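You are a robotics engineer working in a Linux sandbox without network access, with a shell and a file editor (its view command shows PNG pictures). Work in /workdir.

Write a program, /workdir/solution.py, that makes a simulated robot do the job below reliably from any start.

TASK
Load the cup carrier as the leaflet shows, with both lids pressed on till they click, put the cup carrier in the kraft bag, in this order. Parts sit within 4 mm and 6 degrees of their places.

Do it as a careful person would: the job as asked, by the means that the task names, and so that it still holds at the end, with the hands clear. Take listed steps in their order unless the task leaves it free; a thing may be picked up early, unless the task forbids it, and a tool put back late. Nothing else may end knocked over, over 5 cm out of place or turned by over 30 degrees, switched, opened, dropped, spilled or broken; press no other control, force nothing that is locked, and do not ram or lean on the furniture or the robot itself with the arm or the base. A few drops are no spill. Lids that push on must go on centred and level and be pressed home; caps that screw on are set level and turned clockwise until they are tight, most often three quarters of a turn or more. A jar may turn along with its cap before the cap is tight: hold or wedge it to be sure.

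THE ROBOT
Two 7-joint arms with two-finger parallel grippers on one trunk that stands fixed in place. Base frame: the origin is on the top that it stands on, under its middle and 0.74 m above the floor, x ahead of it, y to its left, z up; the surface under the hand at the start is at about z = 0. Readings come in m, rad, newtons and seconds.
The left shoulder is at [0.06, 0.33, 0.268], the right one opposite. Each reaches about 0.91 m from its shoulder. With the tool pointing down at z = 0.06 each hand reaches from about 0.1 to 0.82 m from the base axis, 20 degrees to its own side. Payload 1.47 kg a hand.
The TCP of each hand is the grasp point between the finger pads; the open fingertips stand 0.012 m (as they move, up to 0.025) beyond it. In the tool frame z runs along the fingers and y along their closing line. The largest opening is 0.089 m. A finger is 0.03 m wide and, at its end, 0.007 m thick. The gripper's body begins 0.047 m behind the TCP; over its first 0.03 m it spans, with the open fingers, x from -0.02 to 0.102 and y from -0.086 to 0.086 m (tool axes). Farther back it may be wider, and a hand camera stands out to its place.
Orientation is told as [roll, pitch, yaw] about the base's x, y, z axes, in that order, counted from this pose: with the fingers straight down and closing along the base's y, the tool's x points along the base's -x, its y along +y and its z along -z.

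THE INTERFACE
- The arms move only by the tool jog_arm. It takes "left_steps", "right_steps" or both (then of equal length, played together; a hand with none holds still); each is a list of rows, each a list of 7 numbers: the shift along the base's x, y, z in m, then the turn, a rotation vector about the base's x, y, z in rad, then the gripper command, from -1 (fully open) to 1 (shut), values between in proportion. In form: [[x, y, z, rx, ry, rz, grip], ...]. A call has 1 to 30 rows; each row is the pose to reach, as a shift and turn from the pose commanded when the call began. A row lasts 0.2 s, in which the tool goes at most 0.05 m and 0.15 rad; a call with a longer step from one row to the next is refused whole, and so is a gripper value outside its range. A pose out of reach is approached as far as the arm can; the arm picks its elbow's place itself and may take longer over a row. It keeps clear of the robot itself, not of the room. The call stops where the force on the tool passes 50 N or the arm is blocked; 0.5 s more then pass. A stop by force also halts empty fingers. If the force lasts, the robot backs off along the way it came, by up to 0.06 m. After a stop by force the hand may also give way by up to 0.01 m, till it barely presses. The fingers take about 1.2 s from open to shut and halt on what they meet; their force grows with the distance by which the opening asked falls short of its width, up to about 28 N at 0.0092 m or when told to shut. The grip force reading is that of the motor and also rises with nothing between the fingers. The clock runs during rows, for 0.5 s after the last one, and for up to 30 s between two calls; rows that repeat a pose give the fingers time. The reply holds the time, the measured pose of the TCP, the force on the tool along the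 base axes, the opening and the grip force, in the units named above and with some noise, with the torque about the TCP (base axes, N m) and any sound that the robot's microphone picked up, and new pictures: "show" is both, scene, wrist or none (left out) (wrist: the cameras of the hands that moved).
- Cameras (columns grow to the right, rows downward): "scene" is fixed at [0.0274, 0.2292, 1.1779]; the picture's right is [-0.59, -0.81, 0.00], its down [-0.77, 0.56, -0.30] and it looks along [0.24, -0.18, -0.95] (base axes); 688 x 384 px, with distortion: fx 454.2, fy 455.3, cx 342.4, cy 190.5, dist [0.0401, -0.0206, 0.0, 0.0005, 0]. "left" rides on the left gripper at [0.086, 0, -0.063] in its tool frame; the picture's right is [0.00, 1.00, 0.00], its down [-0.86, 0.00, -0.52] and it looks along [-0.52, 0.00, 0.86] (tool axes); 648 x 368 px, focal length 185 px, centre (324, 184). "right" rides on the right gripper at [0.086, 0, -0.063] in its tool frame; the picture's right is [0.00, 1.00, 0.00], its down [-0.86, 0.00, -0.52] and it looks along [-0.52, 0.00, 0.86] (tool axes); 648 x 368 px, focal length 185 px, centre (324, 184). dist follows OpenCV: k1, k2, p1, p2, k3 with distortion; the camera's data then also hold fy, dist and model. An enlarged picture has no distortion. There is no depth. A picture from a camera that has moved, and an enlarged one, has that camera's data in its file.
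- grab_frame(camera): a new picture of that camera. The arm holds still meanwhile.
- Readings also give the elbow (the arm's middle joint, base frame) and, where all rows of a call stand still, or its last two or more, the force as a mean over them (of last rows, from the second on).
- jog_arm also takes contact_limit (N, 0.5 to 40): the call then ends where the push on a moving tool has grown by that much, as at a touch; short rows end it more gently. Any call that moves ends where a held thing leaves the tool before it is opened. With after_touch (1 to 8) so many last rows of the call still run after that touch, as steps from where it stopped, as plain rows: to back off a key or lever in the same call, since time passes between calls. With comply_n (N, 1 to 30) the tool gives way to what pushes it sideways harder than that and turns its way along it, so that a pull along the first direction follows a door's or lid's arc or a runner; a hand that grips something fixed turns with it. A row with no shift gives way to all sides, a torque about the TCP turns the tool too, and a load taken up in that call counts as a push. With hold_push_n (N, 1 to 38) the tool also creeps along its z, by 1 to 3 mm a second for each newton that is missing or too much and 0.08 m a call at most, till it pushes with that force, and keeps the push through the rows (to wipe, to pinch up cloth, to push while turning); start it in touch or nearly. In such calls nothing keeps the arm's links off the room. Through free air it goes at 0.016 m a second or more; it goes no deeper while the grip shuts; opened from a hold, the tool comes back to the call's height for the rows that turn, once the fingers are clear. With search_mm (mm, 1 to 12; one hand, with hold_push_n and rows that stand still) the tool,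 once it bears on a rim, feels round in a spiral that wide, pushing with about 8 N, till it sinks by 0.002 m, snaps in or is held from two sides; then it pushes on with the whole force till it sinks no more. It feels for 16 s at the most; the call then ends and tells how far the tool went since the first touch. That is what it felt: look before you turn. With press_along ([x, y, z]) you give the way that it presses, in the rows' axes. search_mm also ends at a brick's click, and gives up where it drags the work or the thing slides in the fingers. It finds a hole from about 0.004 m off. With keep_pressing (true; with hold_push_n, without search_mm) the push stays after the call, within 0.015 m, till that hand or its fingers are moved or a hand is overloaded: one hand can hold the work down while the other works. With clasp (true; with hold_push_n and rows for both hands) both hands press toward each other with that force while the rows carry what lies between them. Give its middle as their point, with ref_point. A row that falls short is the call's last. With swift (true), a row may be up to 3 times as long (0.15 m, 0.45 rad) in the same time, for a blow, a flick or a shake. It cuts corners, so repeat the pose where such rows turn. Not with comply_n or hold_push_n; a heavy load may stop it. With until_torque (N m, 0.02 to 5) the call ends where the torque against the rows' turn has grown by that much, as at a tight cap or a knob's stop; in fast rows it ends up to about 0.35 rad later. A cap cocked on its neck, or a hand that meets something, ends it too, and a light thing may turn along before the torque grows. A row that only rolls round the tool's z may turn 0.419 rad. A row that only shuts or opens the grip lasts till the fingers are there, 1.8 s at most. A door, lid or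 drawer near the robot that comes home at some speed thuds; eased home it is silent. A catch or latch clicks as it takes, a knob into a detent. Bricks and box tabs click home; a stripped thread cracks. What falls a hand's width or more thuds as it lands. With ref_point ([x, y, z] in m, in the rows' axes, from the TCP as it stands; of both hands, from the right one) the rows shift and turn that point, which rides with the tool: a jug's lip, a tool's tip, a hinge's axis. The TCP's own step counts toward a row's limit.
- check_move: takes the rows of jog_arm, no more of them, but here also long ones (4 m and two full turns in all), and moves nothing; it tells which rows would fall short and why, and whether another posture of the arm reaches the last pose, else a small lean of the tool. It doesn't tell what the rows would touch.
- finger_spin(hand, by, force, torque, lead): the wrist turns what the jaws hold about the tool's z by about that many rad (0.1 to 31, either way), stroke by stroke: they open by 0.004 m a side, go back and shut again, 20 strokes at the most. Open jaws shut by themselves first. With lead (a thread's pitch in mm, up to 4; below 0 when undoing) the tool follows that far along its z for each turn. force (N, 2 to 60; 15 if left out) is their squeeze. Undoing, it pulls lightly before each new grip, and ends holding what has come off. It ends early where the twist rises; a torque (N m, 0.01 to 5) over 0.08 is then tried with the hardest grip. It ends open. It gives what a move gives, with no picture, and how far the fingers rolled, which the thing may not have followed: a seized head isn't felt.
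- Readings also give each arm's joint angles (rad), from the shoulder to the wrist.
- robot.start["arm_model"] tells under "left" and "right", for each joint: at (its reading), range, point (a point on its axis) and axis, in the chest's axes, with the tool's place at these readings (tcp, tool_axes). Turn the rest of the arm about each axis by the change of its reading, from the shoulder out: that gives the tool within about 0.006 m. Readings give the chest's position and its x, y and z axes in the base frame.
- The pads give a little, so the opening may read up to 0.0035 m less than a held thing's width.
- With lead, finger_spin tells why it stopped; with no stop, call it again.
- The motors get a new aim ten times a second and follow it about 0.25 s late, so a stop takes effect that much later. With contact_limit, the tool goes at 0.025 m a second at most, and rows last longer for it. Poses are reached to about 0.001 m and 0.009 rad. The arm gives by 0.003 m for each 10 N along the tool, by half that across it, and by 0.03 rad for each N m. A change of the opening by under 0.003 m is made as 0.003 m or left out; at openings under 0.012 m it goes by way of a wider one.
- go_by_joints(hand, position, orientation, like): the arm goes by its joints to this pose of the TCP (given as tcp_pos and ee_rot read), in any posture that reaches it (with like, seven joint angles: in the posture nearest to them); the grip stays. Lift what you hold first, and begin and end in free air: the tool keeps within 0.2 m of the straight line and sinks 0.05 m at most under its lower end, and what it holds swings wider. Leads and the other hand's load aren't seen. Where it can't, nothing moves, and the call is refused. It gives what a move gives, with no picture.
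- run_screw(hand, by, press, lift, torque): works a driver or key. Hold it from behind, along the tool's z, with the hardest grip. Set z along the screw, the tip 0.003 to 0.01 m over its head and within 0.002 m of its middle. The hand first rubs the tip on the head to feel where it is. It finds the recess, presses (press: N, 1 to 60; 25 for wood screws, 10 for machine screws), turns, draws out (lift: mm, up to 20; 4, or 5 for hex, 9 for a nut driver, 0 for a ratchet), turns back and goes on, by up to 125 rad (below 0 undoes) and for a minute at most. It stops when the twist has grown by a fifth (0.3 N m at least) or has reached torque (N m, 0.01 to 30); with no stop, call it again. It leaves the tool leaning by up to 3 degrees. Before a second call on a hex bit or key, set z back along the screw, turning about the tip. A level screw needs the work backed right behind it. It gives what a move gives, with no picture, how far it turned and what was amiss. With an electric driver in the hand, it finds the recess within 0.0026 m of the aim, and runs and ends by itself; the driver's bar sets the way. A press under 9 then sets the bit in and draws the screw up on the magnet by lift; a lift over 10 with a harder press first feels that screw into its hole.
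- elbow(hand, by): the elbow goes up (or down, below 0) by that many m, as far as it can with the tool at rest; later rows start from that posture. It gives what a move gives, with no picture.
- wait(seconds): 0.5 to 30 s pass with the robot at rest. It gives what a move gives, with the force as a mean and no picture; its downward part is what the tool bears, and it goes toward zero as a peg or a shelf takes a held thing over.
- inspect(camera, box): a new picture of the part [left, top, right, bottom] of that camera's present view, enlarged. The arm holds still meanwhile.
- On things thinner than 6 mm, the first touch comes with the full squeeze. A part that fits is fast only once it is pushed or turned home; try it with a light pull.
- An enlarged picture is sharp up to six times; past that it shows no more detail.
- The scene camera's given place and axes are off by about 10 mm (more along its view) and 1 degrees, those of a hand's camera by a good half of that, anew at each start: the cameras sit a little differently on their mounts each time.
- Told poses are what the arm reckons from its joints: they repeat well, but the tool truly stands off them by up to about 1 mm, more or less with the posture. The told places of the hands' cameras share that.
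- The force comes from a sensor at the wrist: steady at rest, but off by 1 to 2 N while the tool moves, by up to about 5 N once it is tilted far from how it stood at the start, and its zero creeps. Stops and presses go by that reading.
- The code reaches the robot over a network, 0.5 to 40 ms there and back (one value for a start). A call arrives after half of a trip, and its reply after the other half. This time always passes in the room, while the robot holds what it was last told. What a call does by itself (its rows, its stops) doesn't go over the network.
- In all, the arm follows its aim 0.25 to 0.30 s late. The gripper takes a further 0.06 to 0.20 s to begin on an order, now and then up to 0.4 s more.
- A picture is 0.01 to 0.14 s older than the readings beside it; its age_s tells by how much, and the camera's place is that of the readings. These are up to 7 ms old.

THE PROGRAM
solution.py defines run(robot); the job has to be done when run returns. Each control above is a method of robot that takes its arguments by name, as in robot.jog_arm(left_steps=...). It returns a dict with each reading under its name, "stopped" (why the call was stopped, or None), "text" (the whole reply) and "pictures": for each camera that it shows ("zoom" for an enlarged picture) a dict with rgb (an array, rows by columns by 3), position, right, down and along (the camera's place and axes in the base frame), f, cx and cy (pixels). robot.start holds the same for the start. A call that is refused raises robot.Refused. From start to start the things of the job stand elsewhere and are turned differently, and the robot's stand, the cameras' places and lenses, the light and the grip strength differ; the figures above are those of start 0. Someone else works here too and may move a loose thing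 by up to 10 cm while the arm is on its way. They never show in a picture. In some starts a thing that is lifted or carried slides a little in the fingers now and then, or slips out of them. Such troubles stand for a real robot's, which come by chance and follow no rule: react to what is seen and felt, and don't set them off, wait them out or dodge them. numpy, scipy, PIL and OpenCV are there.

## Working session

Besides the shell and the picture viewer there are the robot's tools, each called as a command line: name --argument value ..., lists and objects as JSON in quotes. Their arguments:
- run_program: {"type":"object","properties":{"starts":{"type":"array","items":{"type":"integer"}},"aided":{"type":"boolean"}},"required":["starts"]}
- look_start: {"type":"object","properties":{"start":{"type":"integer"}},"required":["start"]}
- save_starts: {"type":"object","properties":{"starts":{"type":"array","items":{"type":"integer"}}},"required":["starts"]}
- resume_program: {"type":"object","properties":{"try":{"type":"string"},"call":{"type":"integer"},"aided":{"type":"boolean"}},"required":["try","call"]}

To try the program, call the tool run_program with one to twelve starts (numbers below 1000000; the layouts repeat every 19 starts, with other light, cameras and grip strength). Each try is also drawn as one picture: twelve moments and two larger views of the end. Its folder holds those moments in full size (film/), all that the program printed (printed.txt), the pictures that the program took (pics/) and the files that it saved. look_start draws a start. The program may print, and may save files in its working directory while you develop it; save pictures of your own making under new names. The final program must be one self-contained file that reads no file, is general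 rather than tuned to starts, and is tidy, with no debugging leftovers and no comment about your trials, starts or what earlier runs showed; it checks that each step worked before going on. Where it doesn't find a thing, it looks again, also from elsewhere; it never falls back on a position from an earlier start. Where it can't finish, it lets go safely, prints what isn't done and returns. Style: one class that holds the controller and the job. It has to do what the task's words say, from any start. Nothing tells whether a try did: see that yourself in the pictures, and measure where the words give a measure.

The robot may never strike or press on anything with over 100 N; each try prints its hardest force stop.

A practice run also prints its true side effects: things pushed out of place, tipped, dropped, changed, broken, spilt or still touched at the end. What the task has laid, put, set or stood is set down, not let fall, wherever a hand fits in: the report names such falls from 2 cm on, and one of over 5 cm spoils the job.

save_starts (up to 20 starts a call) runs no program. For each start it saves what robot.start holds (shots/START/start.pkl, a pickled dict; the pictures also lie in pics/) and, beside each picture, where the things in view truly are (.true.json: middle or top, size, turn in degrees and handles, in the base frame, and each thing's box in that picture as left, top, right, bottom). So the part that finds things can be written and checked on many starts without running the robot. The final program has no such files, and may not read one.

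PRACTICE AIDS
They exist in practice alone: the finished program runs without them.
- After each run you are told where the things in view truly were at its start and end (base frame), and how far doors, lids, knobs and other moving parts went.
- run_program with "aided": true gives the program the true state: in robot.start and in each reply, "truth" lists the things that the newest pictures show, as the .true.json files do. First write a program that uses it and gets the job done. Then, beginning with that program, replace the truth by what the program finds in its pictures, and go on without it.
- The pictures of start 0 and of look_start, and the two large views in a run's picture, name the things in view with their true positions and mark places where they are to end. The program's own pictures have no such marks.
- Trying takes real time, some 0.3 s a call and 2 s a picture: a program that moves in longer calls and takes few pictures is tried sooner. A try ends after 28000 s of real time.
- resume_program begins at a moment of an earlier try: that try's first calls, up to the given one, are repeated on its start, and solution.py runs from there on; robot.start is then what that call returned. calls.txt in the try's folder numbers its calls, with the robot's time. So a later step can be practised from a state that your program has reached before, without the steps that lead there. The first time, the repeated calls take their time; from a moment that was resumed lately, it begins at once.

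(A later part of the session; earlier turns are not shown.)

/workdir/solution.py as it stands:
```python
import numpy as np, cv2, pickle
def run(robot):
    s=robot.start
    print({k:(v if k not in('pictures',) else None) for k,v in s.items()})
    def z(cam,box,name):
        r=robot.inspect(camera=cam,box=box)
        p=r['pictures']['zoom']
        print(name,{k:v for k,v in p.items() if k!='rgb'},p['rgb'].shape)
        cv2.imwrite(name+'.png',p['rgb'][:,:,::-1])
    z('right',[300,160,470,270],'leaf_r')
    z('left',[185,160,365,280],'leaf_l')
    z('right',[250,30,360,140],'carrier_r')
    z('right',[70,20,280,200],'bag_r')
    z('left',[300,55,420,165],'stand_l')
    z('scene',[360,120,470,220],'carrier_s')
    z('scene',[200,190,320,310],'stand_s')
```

View /workdir/pics/sc_a.png

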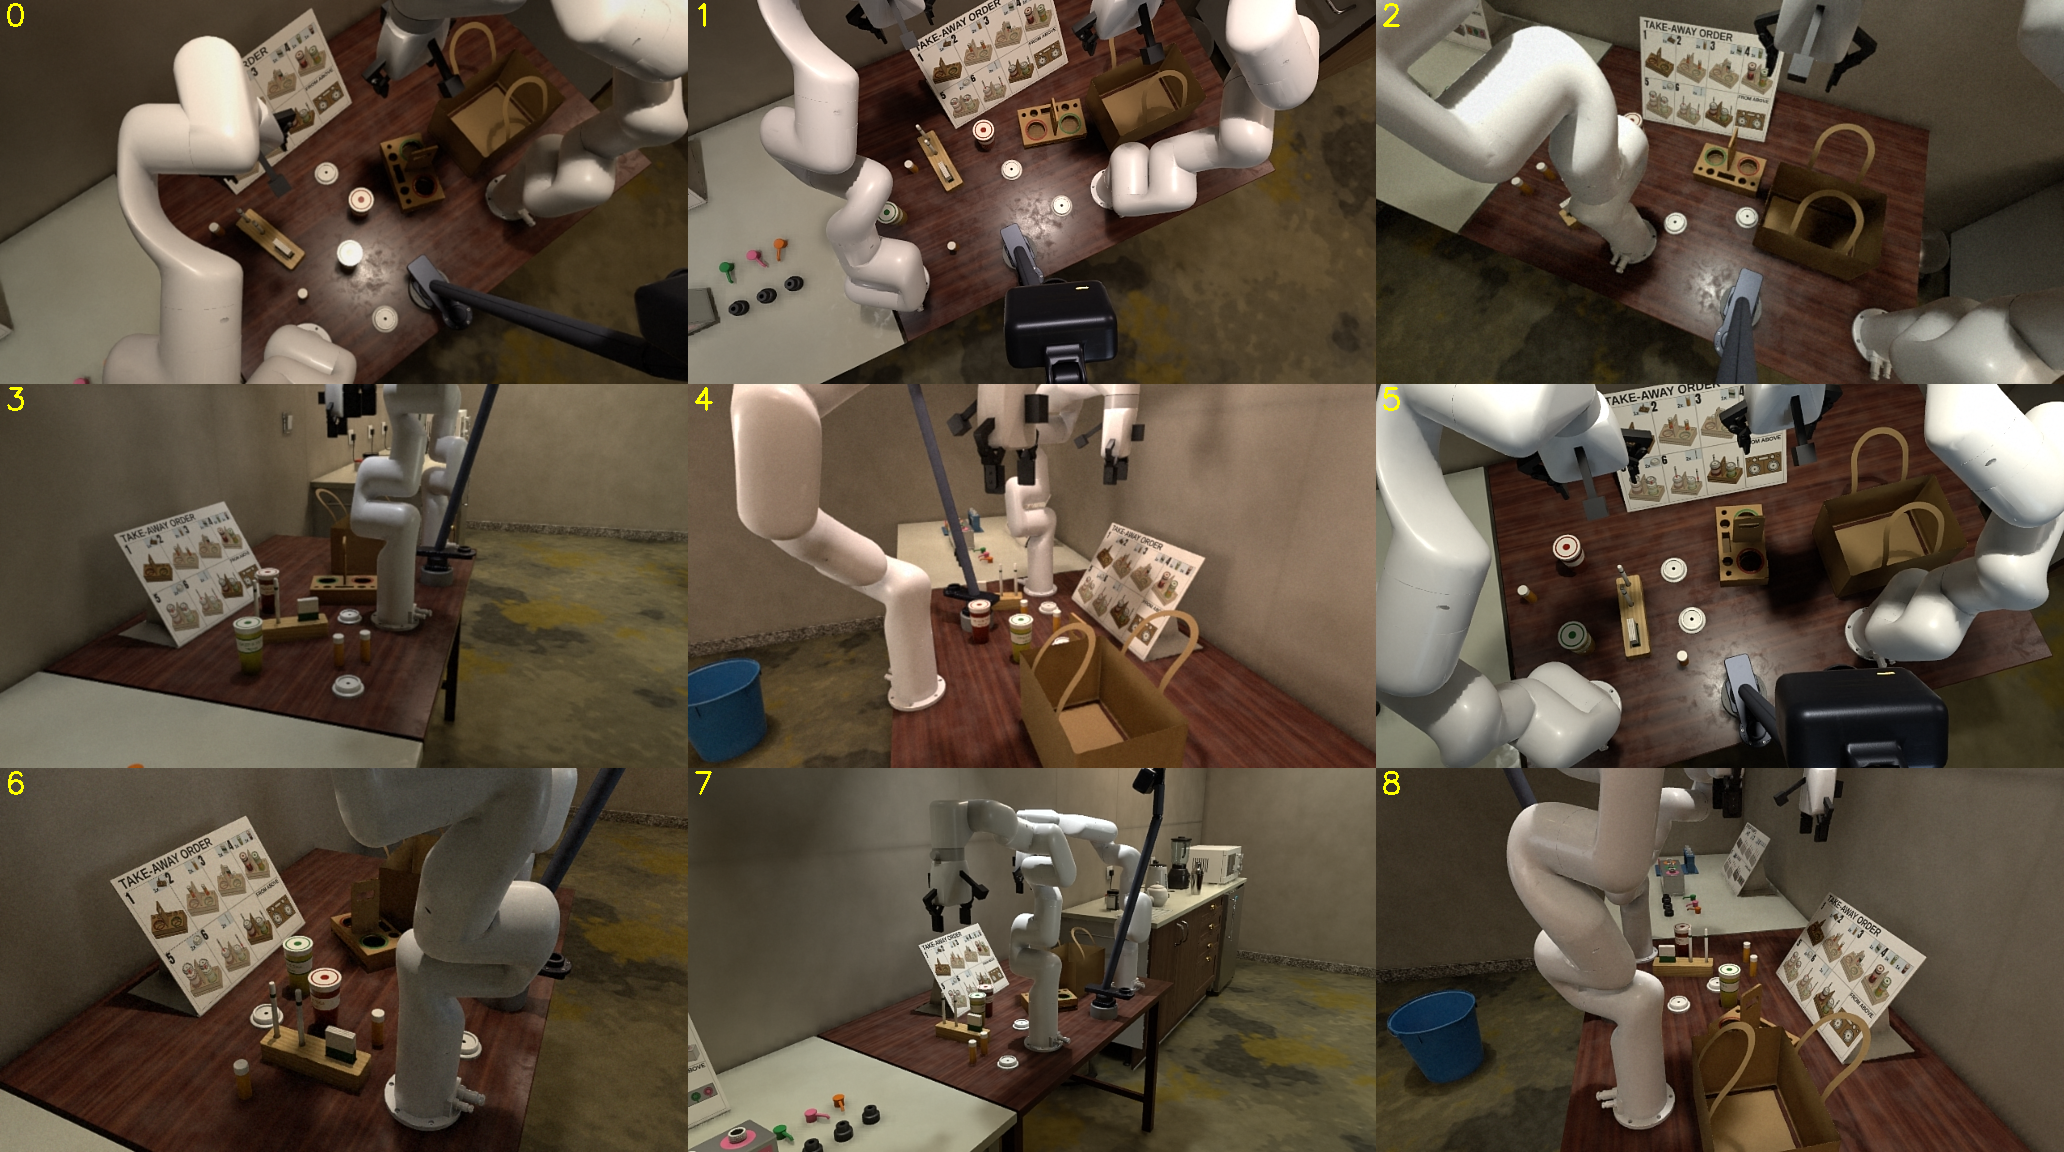

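View /workdir/pics/r_a.png

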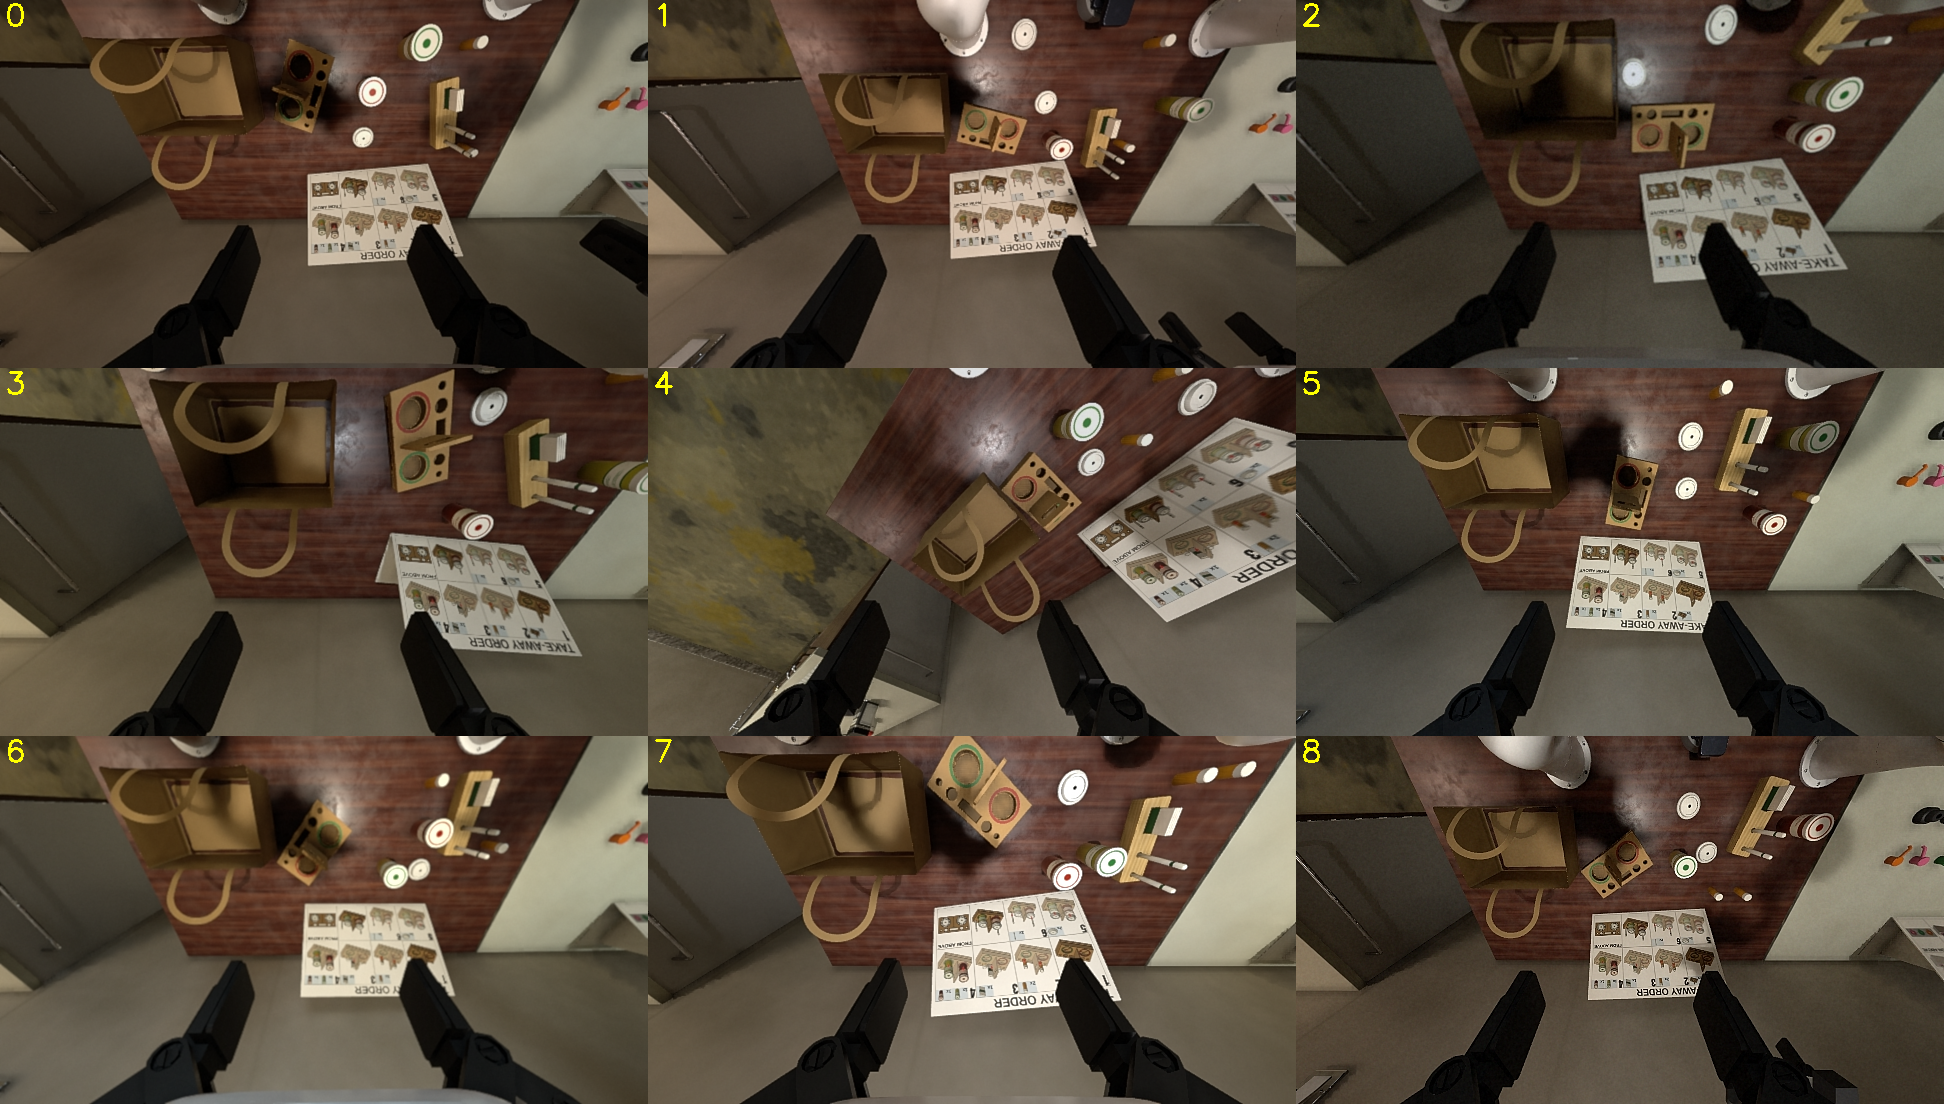

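View /workdir/pics/sc_b.png

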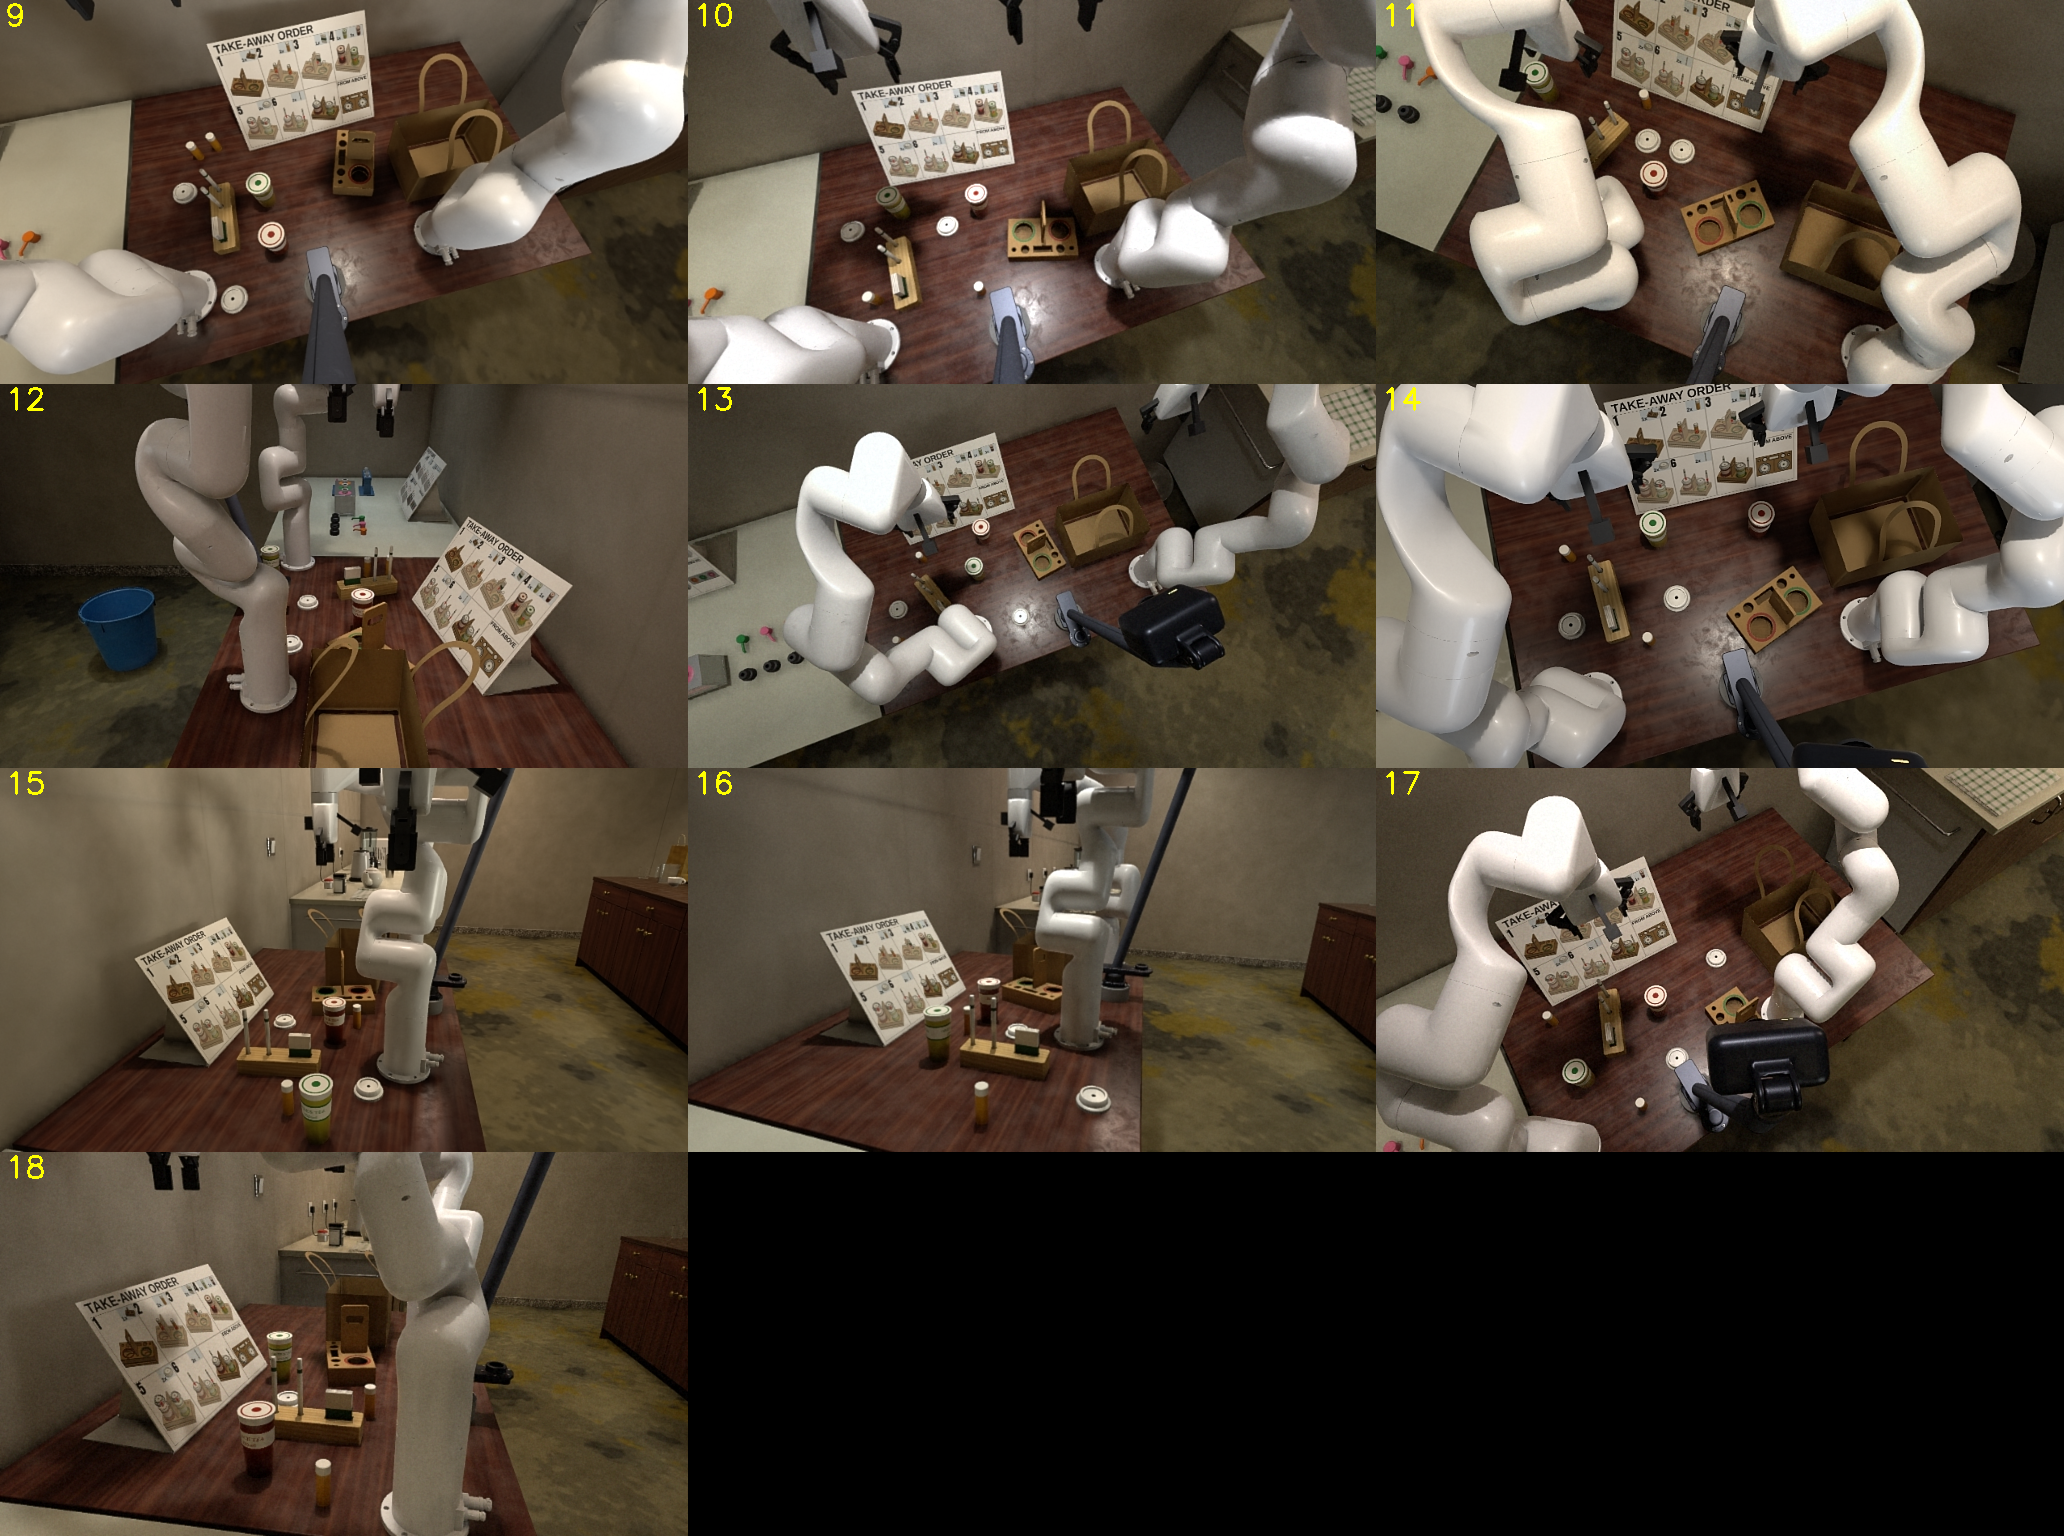

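View /workdir/pics/r_b.png

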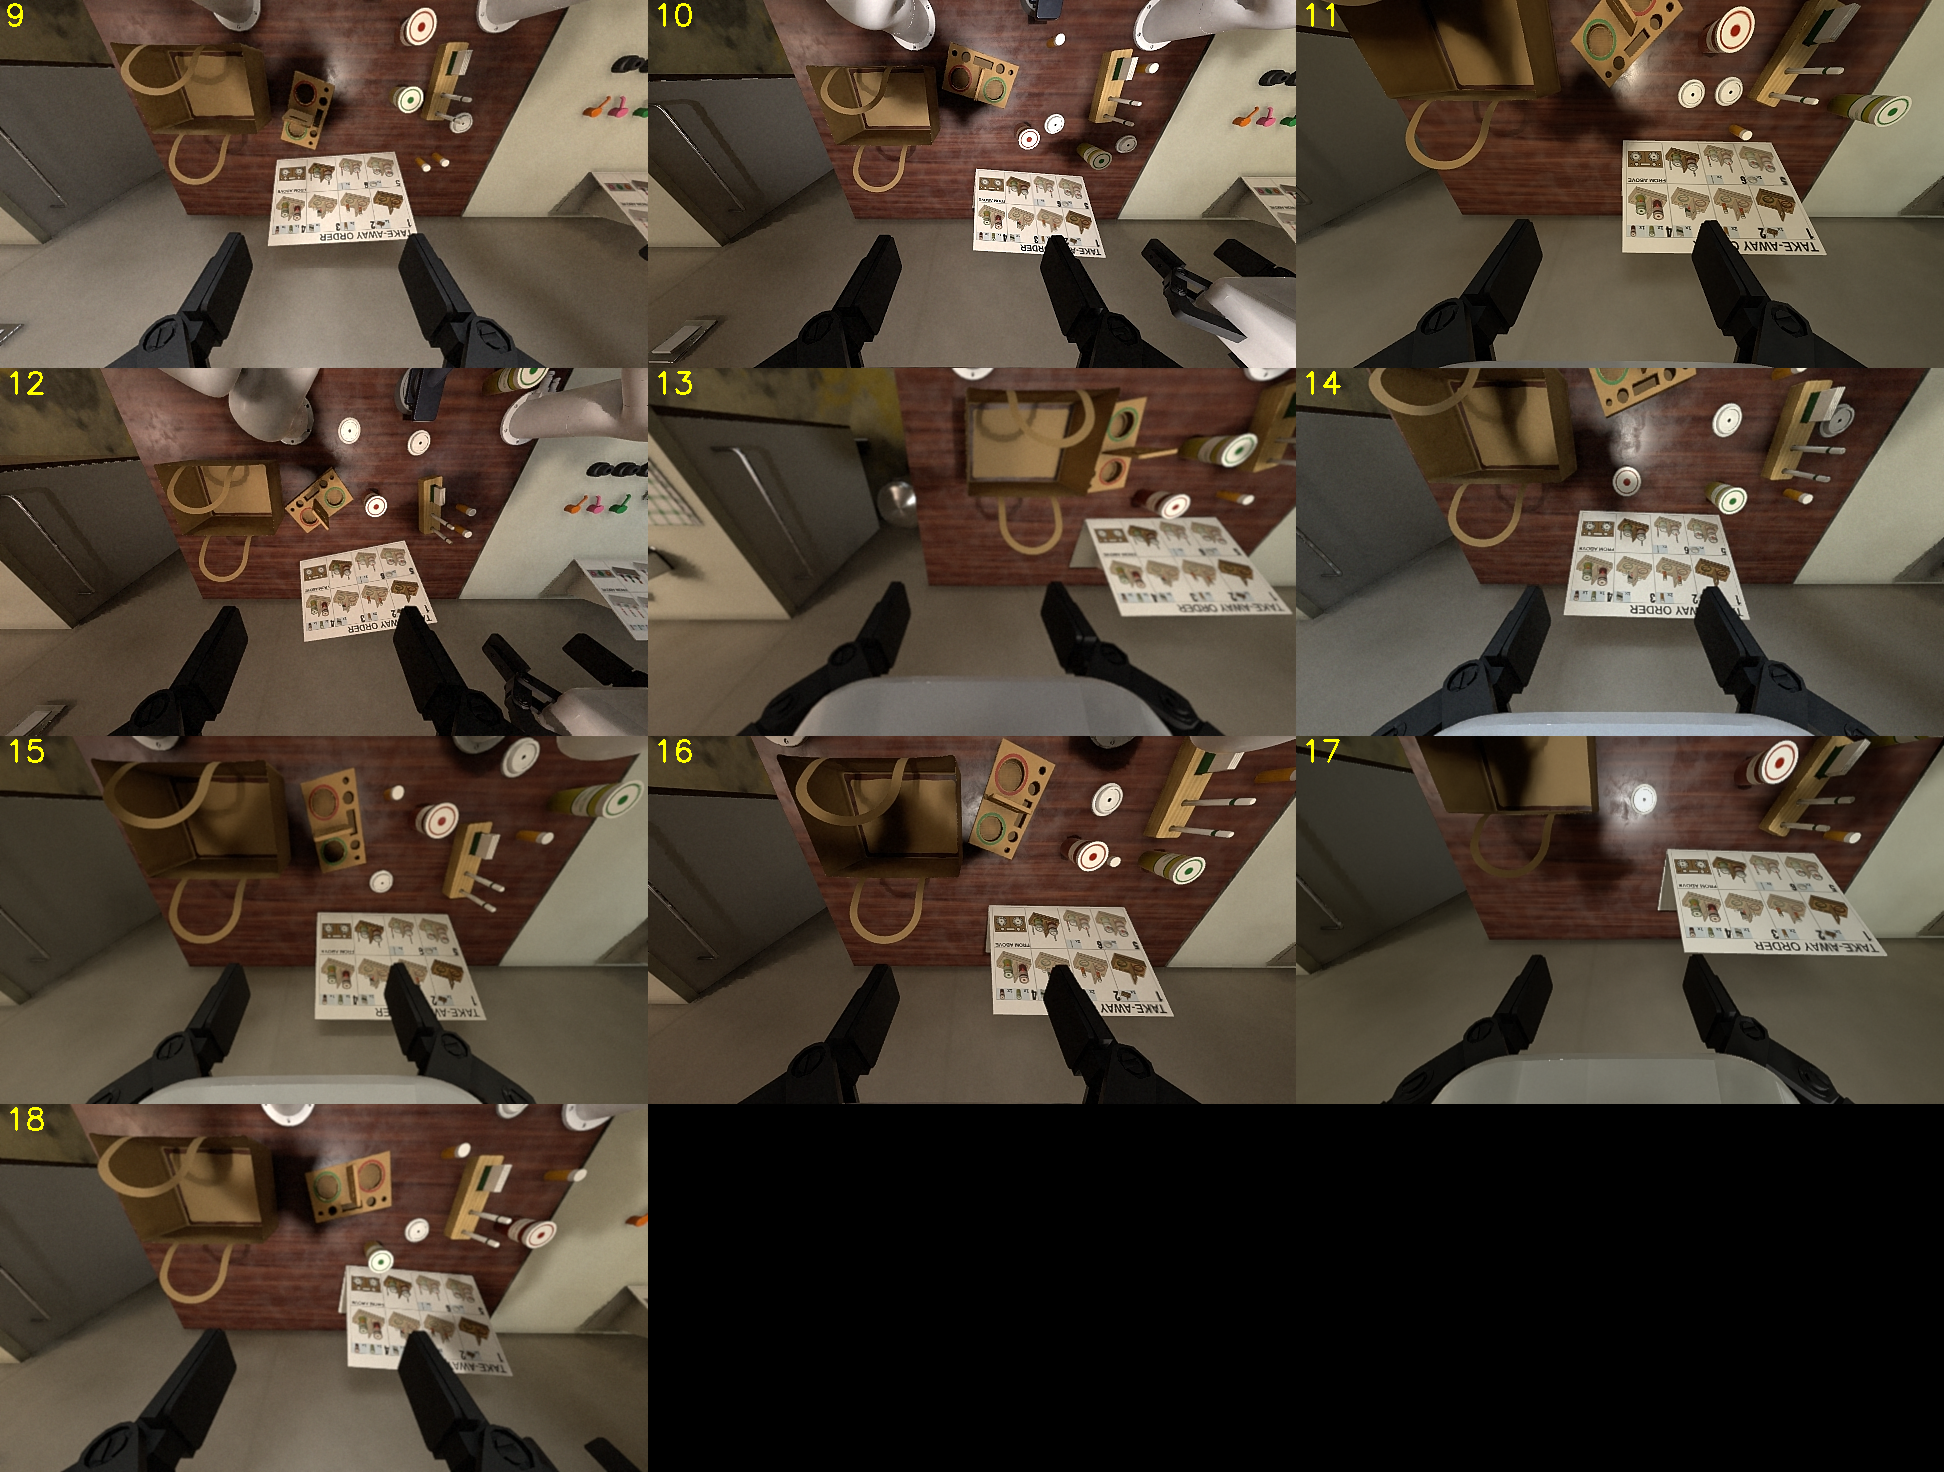

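```bash
cd /workdir; cat > cams.py <<'E'
import pickle, json, numpy as np
from scipy.spatial.transform import Rotation as R
np.set_printoptions(precision=4,suppress=True,linewidth=200)
R0=np.diag([-1.,1,-1])
for s in range(19):
    d=pickle.load(open(f'shots/{s}/start.pkl','rb'))
    for h in ['left','right']:
        p=d['pictures'][h]; Rt=R.from_euler('xyz',d[h+'_ee_rot']).as_matrix()@R0
        print(s,h[0],Rt.T@(p['position']-np.array(d[h+'_tcp_pos'])),Rt.T@p['along'],p['f'],p['cx'],p['cy'],p.get('dist'),p['rgb'].shape[:2],np.round(d[h+'_joint angles'],2))
E
python3 cams.py
```

```text
0 l [ 0.0865  0.0004 -0.0632] [-0.5177 -0.0005  0.8556] 184.9 324.0 184.0 None (368, 648) [ 1.04 -0.44 -0.37  1.66 -0.16  1.88 -2.49]
0 r [ 0.0867  0.0005 -0.0626] [-0.5165  0.0001  0.8562] 184.9 324.0 184.0 None (368, 648) [ 0.71 -0.22  0.05  1.38  0.01  1.99 -2.38]
1 l [ 0.0861 -0.0005 -0.0633] [-0.5177  0.0004  0.8555] 184.9 324.0 184.0 None (368, 648) [ 0.59  0.55  0.22  0.41 -0.14  2.19 -2.44]
1 r [ 0.0854 -0.0002 -0.0624] [-0.5174 -0.0005  0.8558] 184.9 324.0 184.0 None (368, 648) [ 1.12 -0.65 -0.33  1.42 -0.27  2.33 -2.47]
2 l [ 0.0864  0.0002 -0.0631] [-0.5155  0.0003  0.8569] 184.9 324.0 184.0 None (368, 648) [-1.55 -0.29  0.    1.3  -0.    2.13  1.59]
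2 r [ 0.0866 -0.0001 -0.0625] [-0.5155  0.0002  0.8569] 184.9 324.0 184.0 None (368, 648) [ 0.92 -0.01  0.04  1.39  0.    1.76 -2.19]
3 l [ 0.0858 -0.0003 -0.0633] [-0.5178  0.0008  0.8555] 184.9 324.0 184.0 None (368, 648) [-1.39 -0.36 -0.1   1.45 -0.04  2.04  1.64]
3 r [ 0.0858 -0.0006 -0.0625] [-0.5172  0.0013  0.8558] 184.9 324.0 184.0 None (368, 648) [ 0.82 -0.1   0.08  1.49  0.01  1.75 -2.24]
4 l [ 0.0862  0.     -0.0631] [-0.5174 -0.0001  0.8558] 184.9 324.0 184.0 None (368, 648) [ 0.56 -0.16  0.07  1.56  0.01  1.75 -2.5 ]
4 r [ 0.0865  0.0007 -0.0625] [-0.5166 -0.0008  0.8562] 184.9 324.0 184.0 None (368, 648) [ 1.36 -0.83 -0.56  1.71 -0.48  2.12 -2.44]
5 l [ 0.0868  0.     -0.0637] [-0.5186 -0.0001  0.855 ] 184.9 324.0 184.0 None (368, 648) [ 0.88 -0.35 -0.13  1.39 -0.05  2.1  -2.4 ]
5 r [ 0.0869 -0.0004 -0.0626] [-0.5183  0.0002  0.8552] 184.9 324.0 184.0 None (368, 648) [ 0.73 -0.28  0.    1.42  0.    2.01 -2.41]
6 l [ 0.0859  0.0005 -0.0632] [-0.5167 -0.0005  0.8561] 184.9 324.0 184.0 None (368, 648) [ 1.18 -0.57 -0.39  1.4  -0.27  2.26 -2.46]
6 r [ 0.0861  0.0006 -0.0627] [-0.516  -0.0001  0.8565] 184.9 324.0 184.0 None (368, 648) [ 0.6  -0.09  0.22  1.25  0.02  1.98 -2.31]
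7 l [ 0.0865 -0.0001 -0.0634] [-0.517   0.0007  0.8559] 184.9 324.0 184.0 None (368, 648) [-1.51 -0.14 -0.04  1.46 -0.    1.82  1.59]
7 r [ 0.087   0.0003 -0.0626] [-0.5179 -0.0007  0.8554] 184.9 324.0 184.0 None (368, 648) [ 0.92 -0.01  0.04  1.39  0.    1.76 -2.18]
8 l [ 0.0862  0.0004 -0.0632] [-0.518   0.0006  0.8554] 184.9 324.0 184.0 None (368, 648) [ 0.4   0.5   0.28  0.69 -0.14  1.96 -2.54]
8 r [ 0.0863  0.0006 -0.0627] [-0.5182  0.0009  0.8552] 184.9 324.0 184.0 None (368, 648) [ 0.97 -0.47 -0.18  1.45 -0.1   2.15 -2.38]
9 l [ 0.0859  0.0001 -0.0631] [-0.5178  0.0012  0.8556] 184.9 324.0 184.0 None (368, 648) [ 0.79 -0.26 -0.06  1.3  -0.02  2.11 -2.42]
9 r [ 0.0863  0.0005 -0.0626] [-0.5166 -0.0002  0.8563] 184.9 324.0 184.0 None (368, 648) [ 0.62 -0.18  0.09  1.2   0.02  2.12 -2.42]
10 l [ 0.0864  0.0002 -0.063 ] [-0.5166  0.0008  0.8563] 184.9 324.0 184.0 None (368, 648) [ 0.78 -0.18 -0.14  1.46 -0.03  1.87 -2.52]
10 r [ 0.0864  0.0004 -0.0626] [-0.5173  0.0007  0.8557] 184.9 324.0 184.0 None (368, 648) [ 0.86 -0.3  -0.13  1.22 -0.05  2.22 -2.43]
11 l [ 0.0866  0.0005 -0.0633] [-0.5179  0.0007  0.8555] 184.9 324.0 184.0 None (368, 648) [-0.94 -0.72  0.3   1.76  0.22  2.07  2.53]
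11 r [ 0.0869  0.0003 -0.0625] [-0.518   0.0015  0.8555] 184.9 324.0 184.0 None (368, 648) [ 0.88  0.27  0.    1.03  0.    1.84 -2.26]
12 l [ 0.086  -0.0001 -0.0633] [-0.5171  0.0009  0.8559] 184.9 324.0 184.0 None (368, 648) [ 0.82  0.02  0.08  1.15 -0.    1.98 -2.24]
12 r [ 0.086   0.0006 -0.0624] [-0.516   0.0006  0.8566] 184.9 324.0 184.0 None (368, 648) [ 0.94 -0.57 -0.14  1.4  -0.1   2.3  -2.4 ]
13 l [ 0.086   0.0001 -0.0632] [-0.5171  0.0002  0.8559] 184.9 324.0 184.0 None (368, 648) [ 1.1  -0.79 -0.34  1.8  -0.28  2.09 -2.43]
13 r [ 0.0865  0.0006 -0.0628] [-0.5173 -0.0006  0.8559] 184.9 324.0 184.0 None (368, 648) [ 1.1  -0.7  -0.51  1.7  -0.36  2.05 -2.62]
14 l [ 0.0862 -0.0006 -0.063 ] [-0.517   0.0003  0.8559] 184.9 324.0 184.0 None (368, 648) [ 0.72 -0.26 -0.02  1.25 -0.    2.15 -2.45]
14 r [ 0.0859 -0.0006 -0.0626] [-0.5171 -0.0011  0.8559] 184.9 324.0 184.0 None (368, 648) [ 1.24 -0.4  -0.49  1.64 -0.19  1.85 -2.41]
15 l [ 0.086  -0.0005 -0.0635] [-0.5155  0.0018  0.8568] 184.9 324.0 184.0 None (368, 648) [-1.33 -0.42 -0.11  1.6  -0.05  1.96  1.69]
15 r [ 0.0858 -0.0004 -0.0626] [-0.5157  0.0015  0.8568] 184.9 324.0 184.0 None (368, 648) [ 0.82 -0.1   0.08  1.49  0.01  1.75 -2.24]
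16 l [ 0.0865 -0.0001 -0.0634] [-0.5173 -0.0017  0.8558] 184.9 324.0 184.0 None (368, 648) [-1.42 -0.43 -0.08  1.62 -0.04  1.94  1.64]
16 r [ 0.086  -0.0005 -0.0626] [-0.5171 -0.0006  0.8559] 184.9 324.0 184.0 None (368, 648) [ 0.94  0.02  0.04  1.35  0.    1.76 -2.17]
17 l [ 0.086   0.0005 -0.0632] [-0.5175 -0.0009  0.8556] 184.9 324.0 184.0 None (368, 648) [ 0.72 -0.11  0.14  1.44  0.02  1.81 -2.27]
17 r [ 0.0864  0.0005 -0.0625] [-0.5175 -0.0007  0.8556] 184.9 324.0 184.0 None (368, 648) [ 1.66 -0.71 -0.9   1.51 -0.61  2.04 -2.55]
18 l [ 0.0865 -0.0001 -0.0632] [-0.5185 -0.002   0.8551] 184.9 324.0 184.0 None (368, 648) [ 0.3   0.39  0.34  0.87 -0.13  1.89 -2.57]
18 r [ 0.0861 -0.0006 -0.0625] [-0.5179 -0.0016  0.8555] 184.9 324.0 184.0 None (368, 648) [ 1.25 -0.69 -0.43  1.72 -0.3   2.04 -2.37]
```

```bash
cd /workdir; mkdir -p dev; cat > dev/base.py <<'E'
import numpy as np, cv2, pickle, time
from scipy.spatial.transform import Rotation as Rot
np.set_printoptions(precision=4,suppress=True,linewidth=200)
R0=np.diag([-1.,1,-1])
def rot(yaw=0,pitch=0,roll=0):
    return Rot.from_euler('xyz',[roll,pitch,yaw]).as_matrix()@R0
class B:
    def __init__(s,robot):
        s.r=robot; s.last=robot.start; s.log=[]
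        s.cmd={h:(np.array(s.last[h+'_tcp_pos']),Rot.from_euler('xyz',s.last[h+'_ee_rot']).as_matrix()@R0) for h in('left','right')}
        s.g={'left':-1,'right':-1}
    def pose(s,h):
        return np.array(s.last[h+'_tcp_pos']),Rot.from_euler('xyz',s.last[h+'_ee_rot']).as_matrix()@R0
    def go(s,h,p,R=None,g=None,step=0.045,**kw):
        if g is not None: s.g[h]=g
        while True:
            p0,Ra=s.cmd[h]; Rb=Ra if R is None else R
            d=np.array(p)-p0; w=Rot.from_matrix(Rb@Ra.T).as_rotvec()
            n=max(1,int(np.ceil(max(np.linalg.norm(d)/step,np.linalg.norm(w)/0.14))))
            m=min(n,30)
            rows=[[*map(float,d*(i+1)/n),*map(float,w*(i+1)/n),s.g[h]] for i in range(m)]
            s.last=s.r.jog_arm(**{h+'_steps':rows},**kw)
            s.cmd[h]=(p0+d*m/n,Rot.from_rotvec(w*m/n).as_matrix()@Ra)
            if s.last['stopped']:
                print('STOP',s.last['stopped']); s.cmd[h]=s.pose(h); break
            if m==n: break
        pm,Rm=s.pose(h)
        print(h,'go',np.array(p),'err',pm-p,Rot.from_matrix(Rm@Rb.T).as_rotvec(),'q',s.last[h+'_joint angles'],'t',s.last['time'])
        return s.last
    def shot(s,h,name='',box=None):
        r=s.r.grab_frame(camera=h) if box is None else s.r.inspect(camera=h,box=box)
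        p=r['pictures'][h if box is None else 'zoom']
        s.log.append(dict(name=name,hand=h,box=box,pic=p,read={k:v for k,v in s.last.items() if k!='pictures'},own={k:v for k,v in r.items() if k!='pictures'}))
        if name: cv2.imwrite(name+'.png',p['rgb'][:,:,::-1])
        return p
    def save(s): pickle.dump(s.log,open('log.pkl','wb'))
    def truth(s,name): return [t for t in s.r.start['truth'] if name in t['name']]
    def view(s,h,target,dist,yaw,elev):
        # camera looks at target from dist, heading yaw, elev below horizontal
        R=rot(yaw,pitch=elev-np.arctan2(0.8556,0.5177))
        along=R@np.array([-0.5177,0,0.8556])
        c=np.array(target)-dist*along
        return s.go(h,c-R@np.array([0.0862,0,-0.063]),R)
E
cat > dev/e1.py <<'E'
def run(robot):
    b=B(robot)
    c=b.truth('carrier')[0]; cx,cy,_=c['centre']
    b.go('left',[0.25,0.45,0.45])
    t0=time.time()
    b.view('right',[0.58,0.02,0.14],0.42,0,0.75)
    print(b.last['text'])
    b.shot('right','leaf')
    print(b.log[-1]['own']['text'])
    for i,box in enumerate([[220,110,330,180],[320,110,430,180],[220,175,330,255],[320,175,440,255]]): b.shot('right','leaf%d'%i,box)
    for i,(yaw,el) in enumerate([(0,1.5),(0.8,1.2),(-0.8,1.2),(0,1.0)]):
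        b.view('right',[cx,cy,0.04],0.36,yaw,el)
        b.shot('right','car%d'%i)
        b.shot('right','carz%d'%i,[324-120,184-68,324+120,184+68])
    print(time.time()-t0)
    b.save()
E
cat dev/base.py dev/e1.py > solution.py
```

```text
(no output)
```

run_program --starts '[5]' --aided true

```text
start 5: the program ran to its end; ended at 13 s after 19 calls; force stops 0; side effects: none; picture: runs/003_start5/film.png
truly, at the start (base frame, m): cup carrier middle [0.347, -0.093, 0.089], turned -12.0 degrees; black tea cup middle [0.41, 0.303, 0.058], turned -78.0 degrees; syrup vial middle [0.353, 0.426, 0.035], turned 5.0 degrees; green tea cup middle [0.205, 0.323, 0.058], turned -161.0 degrees; syrup vial middle [0.111, 0.11, 0.035], turned -77.0 degrees; paper-wrapped straw middle [0.315, 0.193, 0.08], turned -94.0 degrees; paper-wrapped straw middle [0.265, 0.196, 0.08], turned -94.0 degrees; napkin bundle middle [0.19, 0.202, 0.05], turned 176.0 degrees; sip lid middle [0.2, 0.069, 0.01], turned 85.0 degrees; sip lid middle [0.335, 0.081, 0.01], turned -120.0 degrees; kraft bag middle [0.259, -0.41, 0.075]
truly, at the end (base frame, m): cup carrier middle [0.347, -0.093, 0.089], turned -12.0 degrees; black tea cup middle [0.41, 0.303, 0.058], turned -78.0 degrees; syrup vial middle [0.353, 0.426, 0.035], turned 5.0 degrees; green tea cup middle [0.205, 0.323, 0.058], turned -161.0 degrees; syrup vial middle [0.111, 0.11, 0.035], turned -77.0 degrees; paper-wrapped straw middle [0.315, 0.193, 0.08], turned -94.0 degrees; paper-wrapped straw middle [0.265, 0.196, 0.08], turned -94.0 degrees; napkin bundle middle [0.19, 0.202, 0.05], turned 176.0 degrees; sip lid middle [0.2, 0.069, 0.01], turned 85.0 degrees; sip lid middle [0.335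, 0.081, 0.01], turned -120.0 degrees; kraft bag middle [0.259, -0.41, 0.075]; straw stand middle [0.24, 0.198, 0.02], turned 176.0 degrees; leaflet middle [0.603, -0.057, 0.133], turned -93.0 degrees
left go [0.25 0.45 0.45] err [ 0.      0.0005 -0.0005] [-0.002  0.     0.   ] q [0.934, -1.082, -0.48, 1.934, -0.515, 2.171, -2.758] t 2.4
right go [0.3728 0.02   0.3892] err [-0.0001 -0.0002 -0.0007] [-0.0019  0.0027 -0.0035] q [0.764, -0.162, 0.166, 1.813, -0.201, 1.33, -2.175] t 4.0
time: 4.0
left_tcp_pos: [0.25, 0.4502, 0.45]
left_ee_rot: [0.0, 0.0, 0.0]
left_contact_force: [0.0, -0.1, 0.3]
left_ft_torque: [0.02, -0.01, 0.0]
left_grip_width: 0.0888
left_gripper_force: 0.0
left_joint angles: [0.934, -1.08, -0.478, 1.932, -0.515, 2.173, -2.758]
left_elbow: [-0.0611, 0.534, 0.4471]
right_tcp_pos: [0.3727, 0.0198, 0.3885]
right_ee_rot: [-0.002, -0.274, -0.003]
right_contact_force: [0.1, 0.5, 0.0]
right_ft_torque: [-0.07, 0.0, 0.01]
right_grip_width: 0.0888
right_gripper_force: 0.1
right_joint angles: [0.764, -0.162, 0.166, 1.813, -0.201, 1.33, -2.175]
right_elbow: [0.0569, -0.3212, 0.566]
right joints allow a turn about the tool's z of: [5.236, -0.873]
chest position: [0.0, -0.0002, 0.2679]
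chest axes: [[1.0, 0.0001, 0.0], [-0.0001, 1.0, 0.0], [0.0, 0.0, 1.0]]
taken
right go [ 0.3695 -0.093   0.3037] err [-0.0006 -0.0002 -0.    ] [ 0.0045 -0.0023  0.0017] q [0.595, 0.031, -0.093, 1.778, 0.23, 1.745, -2.649] t 6.0
right go [ 0.3077 -0.1335  0.2986] err [ 0.     -0.0005 -0.0001] [-0.0019  0.0019 -0.002 ] q [1.26, -0.464, -0.464, 2.203, -0.192, 1.538, -3.058] t 8.0
right go [ 0.3077 -0.0525  0.2986] err [ 0.0003 -0.0003  0.0003] [-0.0023  0.0019 -0.0025] q [1.009, -0.374, -0.23, 2.208, 0.093, 1.299, -1.569] t 11.2
right go [ 0.2403 -0.093   0.2823] err [-0.0002 -0.0004 -0.0003] [-0.      0.0027  0.003 ] q [1.175, -0.654, -0.185, 2.452, -0.136, 1.325, -2.086] t 13.0
7.672192096710205
```

```bash
cd /workdir/runs/003_start5; cat > ../../dev/grid.py <<'E'
import sys,cv2,numpy as np
out,n=sys.argv[1],int(sys.argv[2]); fs=sys.argv[3:]
rot=False; sc=1; gam=1
l=[]
for f in fs:
    if f=='-r': rot=True; continue
    if f.startswith('-s'): sc=float(f[2:]); continue
    if f.startswith('-g'): gam=float(f[2:]); continue
    im=cv2.imread(f)
    if rot: im=im[::-1,::-1].copy()
    if gam!=1: im=(255*(im/255.)**gam).astype(np.uint8)
    if sc!=1: im=cv2.resize(im,None,fx=sc,fy=sc,interpolation=cv2.INTER_AREA if sc<1 else cv2.INTER_CUBIC)
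    cv2.putText(im,f.split('/')[-1][:-4],(4,14),0,0.45,(0,255,255),1)
    l.append(im)
H=max(i.shape[0] for i in l);W=max(i.shape[1] for i in l)
l=[cv2.copyMakeBorder(i,0,H-i.shape[0],0,W-i.shape[1],cv2.BORDER_CONSTANT) for i in l]
while len(l)%n: l.append(np.zeros_like(l[0]))
cv2.imwrite(out,np.vstack([np.hstack(l[i:i+n]) for i in range(0,len(l),n)]))
E
python3 ../../dev/grid.py ../../pics/a.png 2 -r leaf1.png leaf0.png leaf3.png leaf2.png leaf.png;python3 ../../dev/grid.py ../../pics/b.png 2 carz?.png
```

```text
(no output)
```

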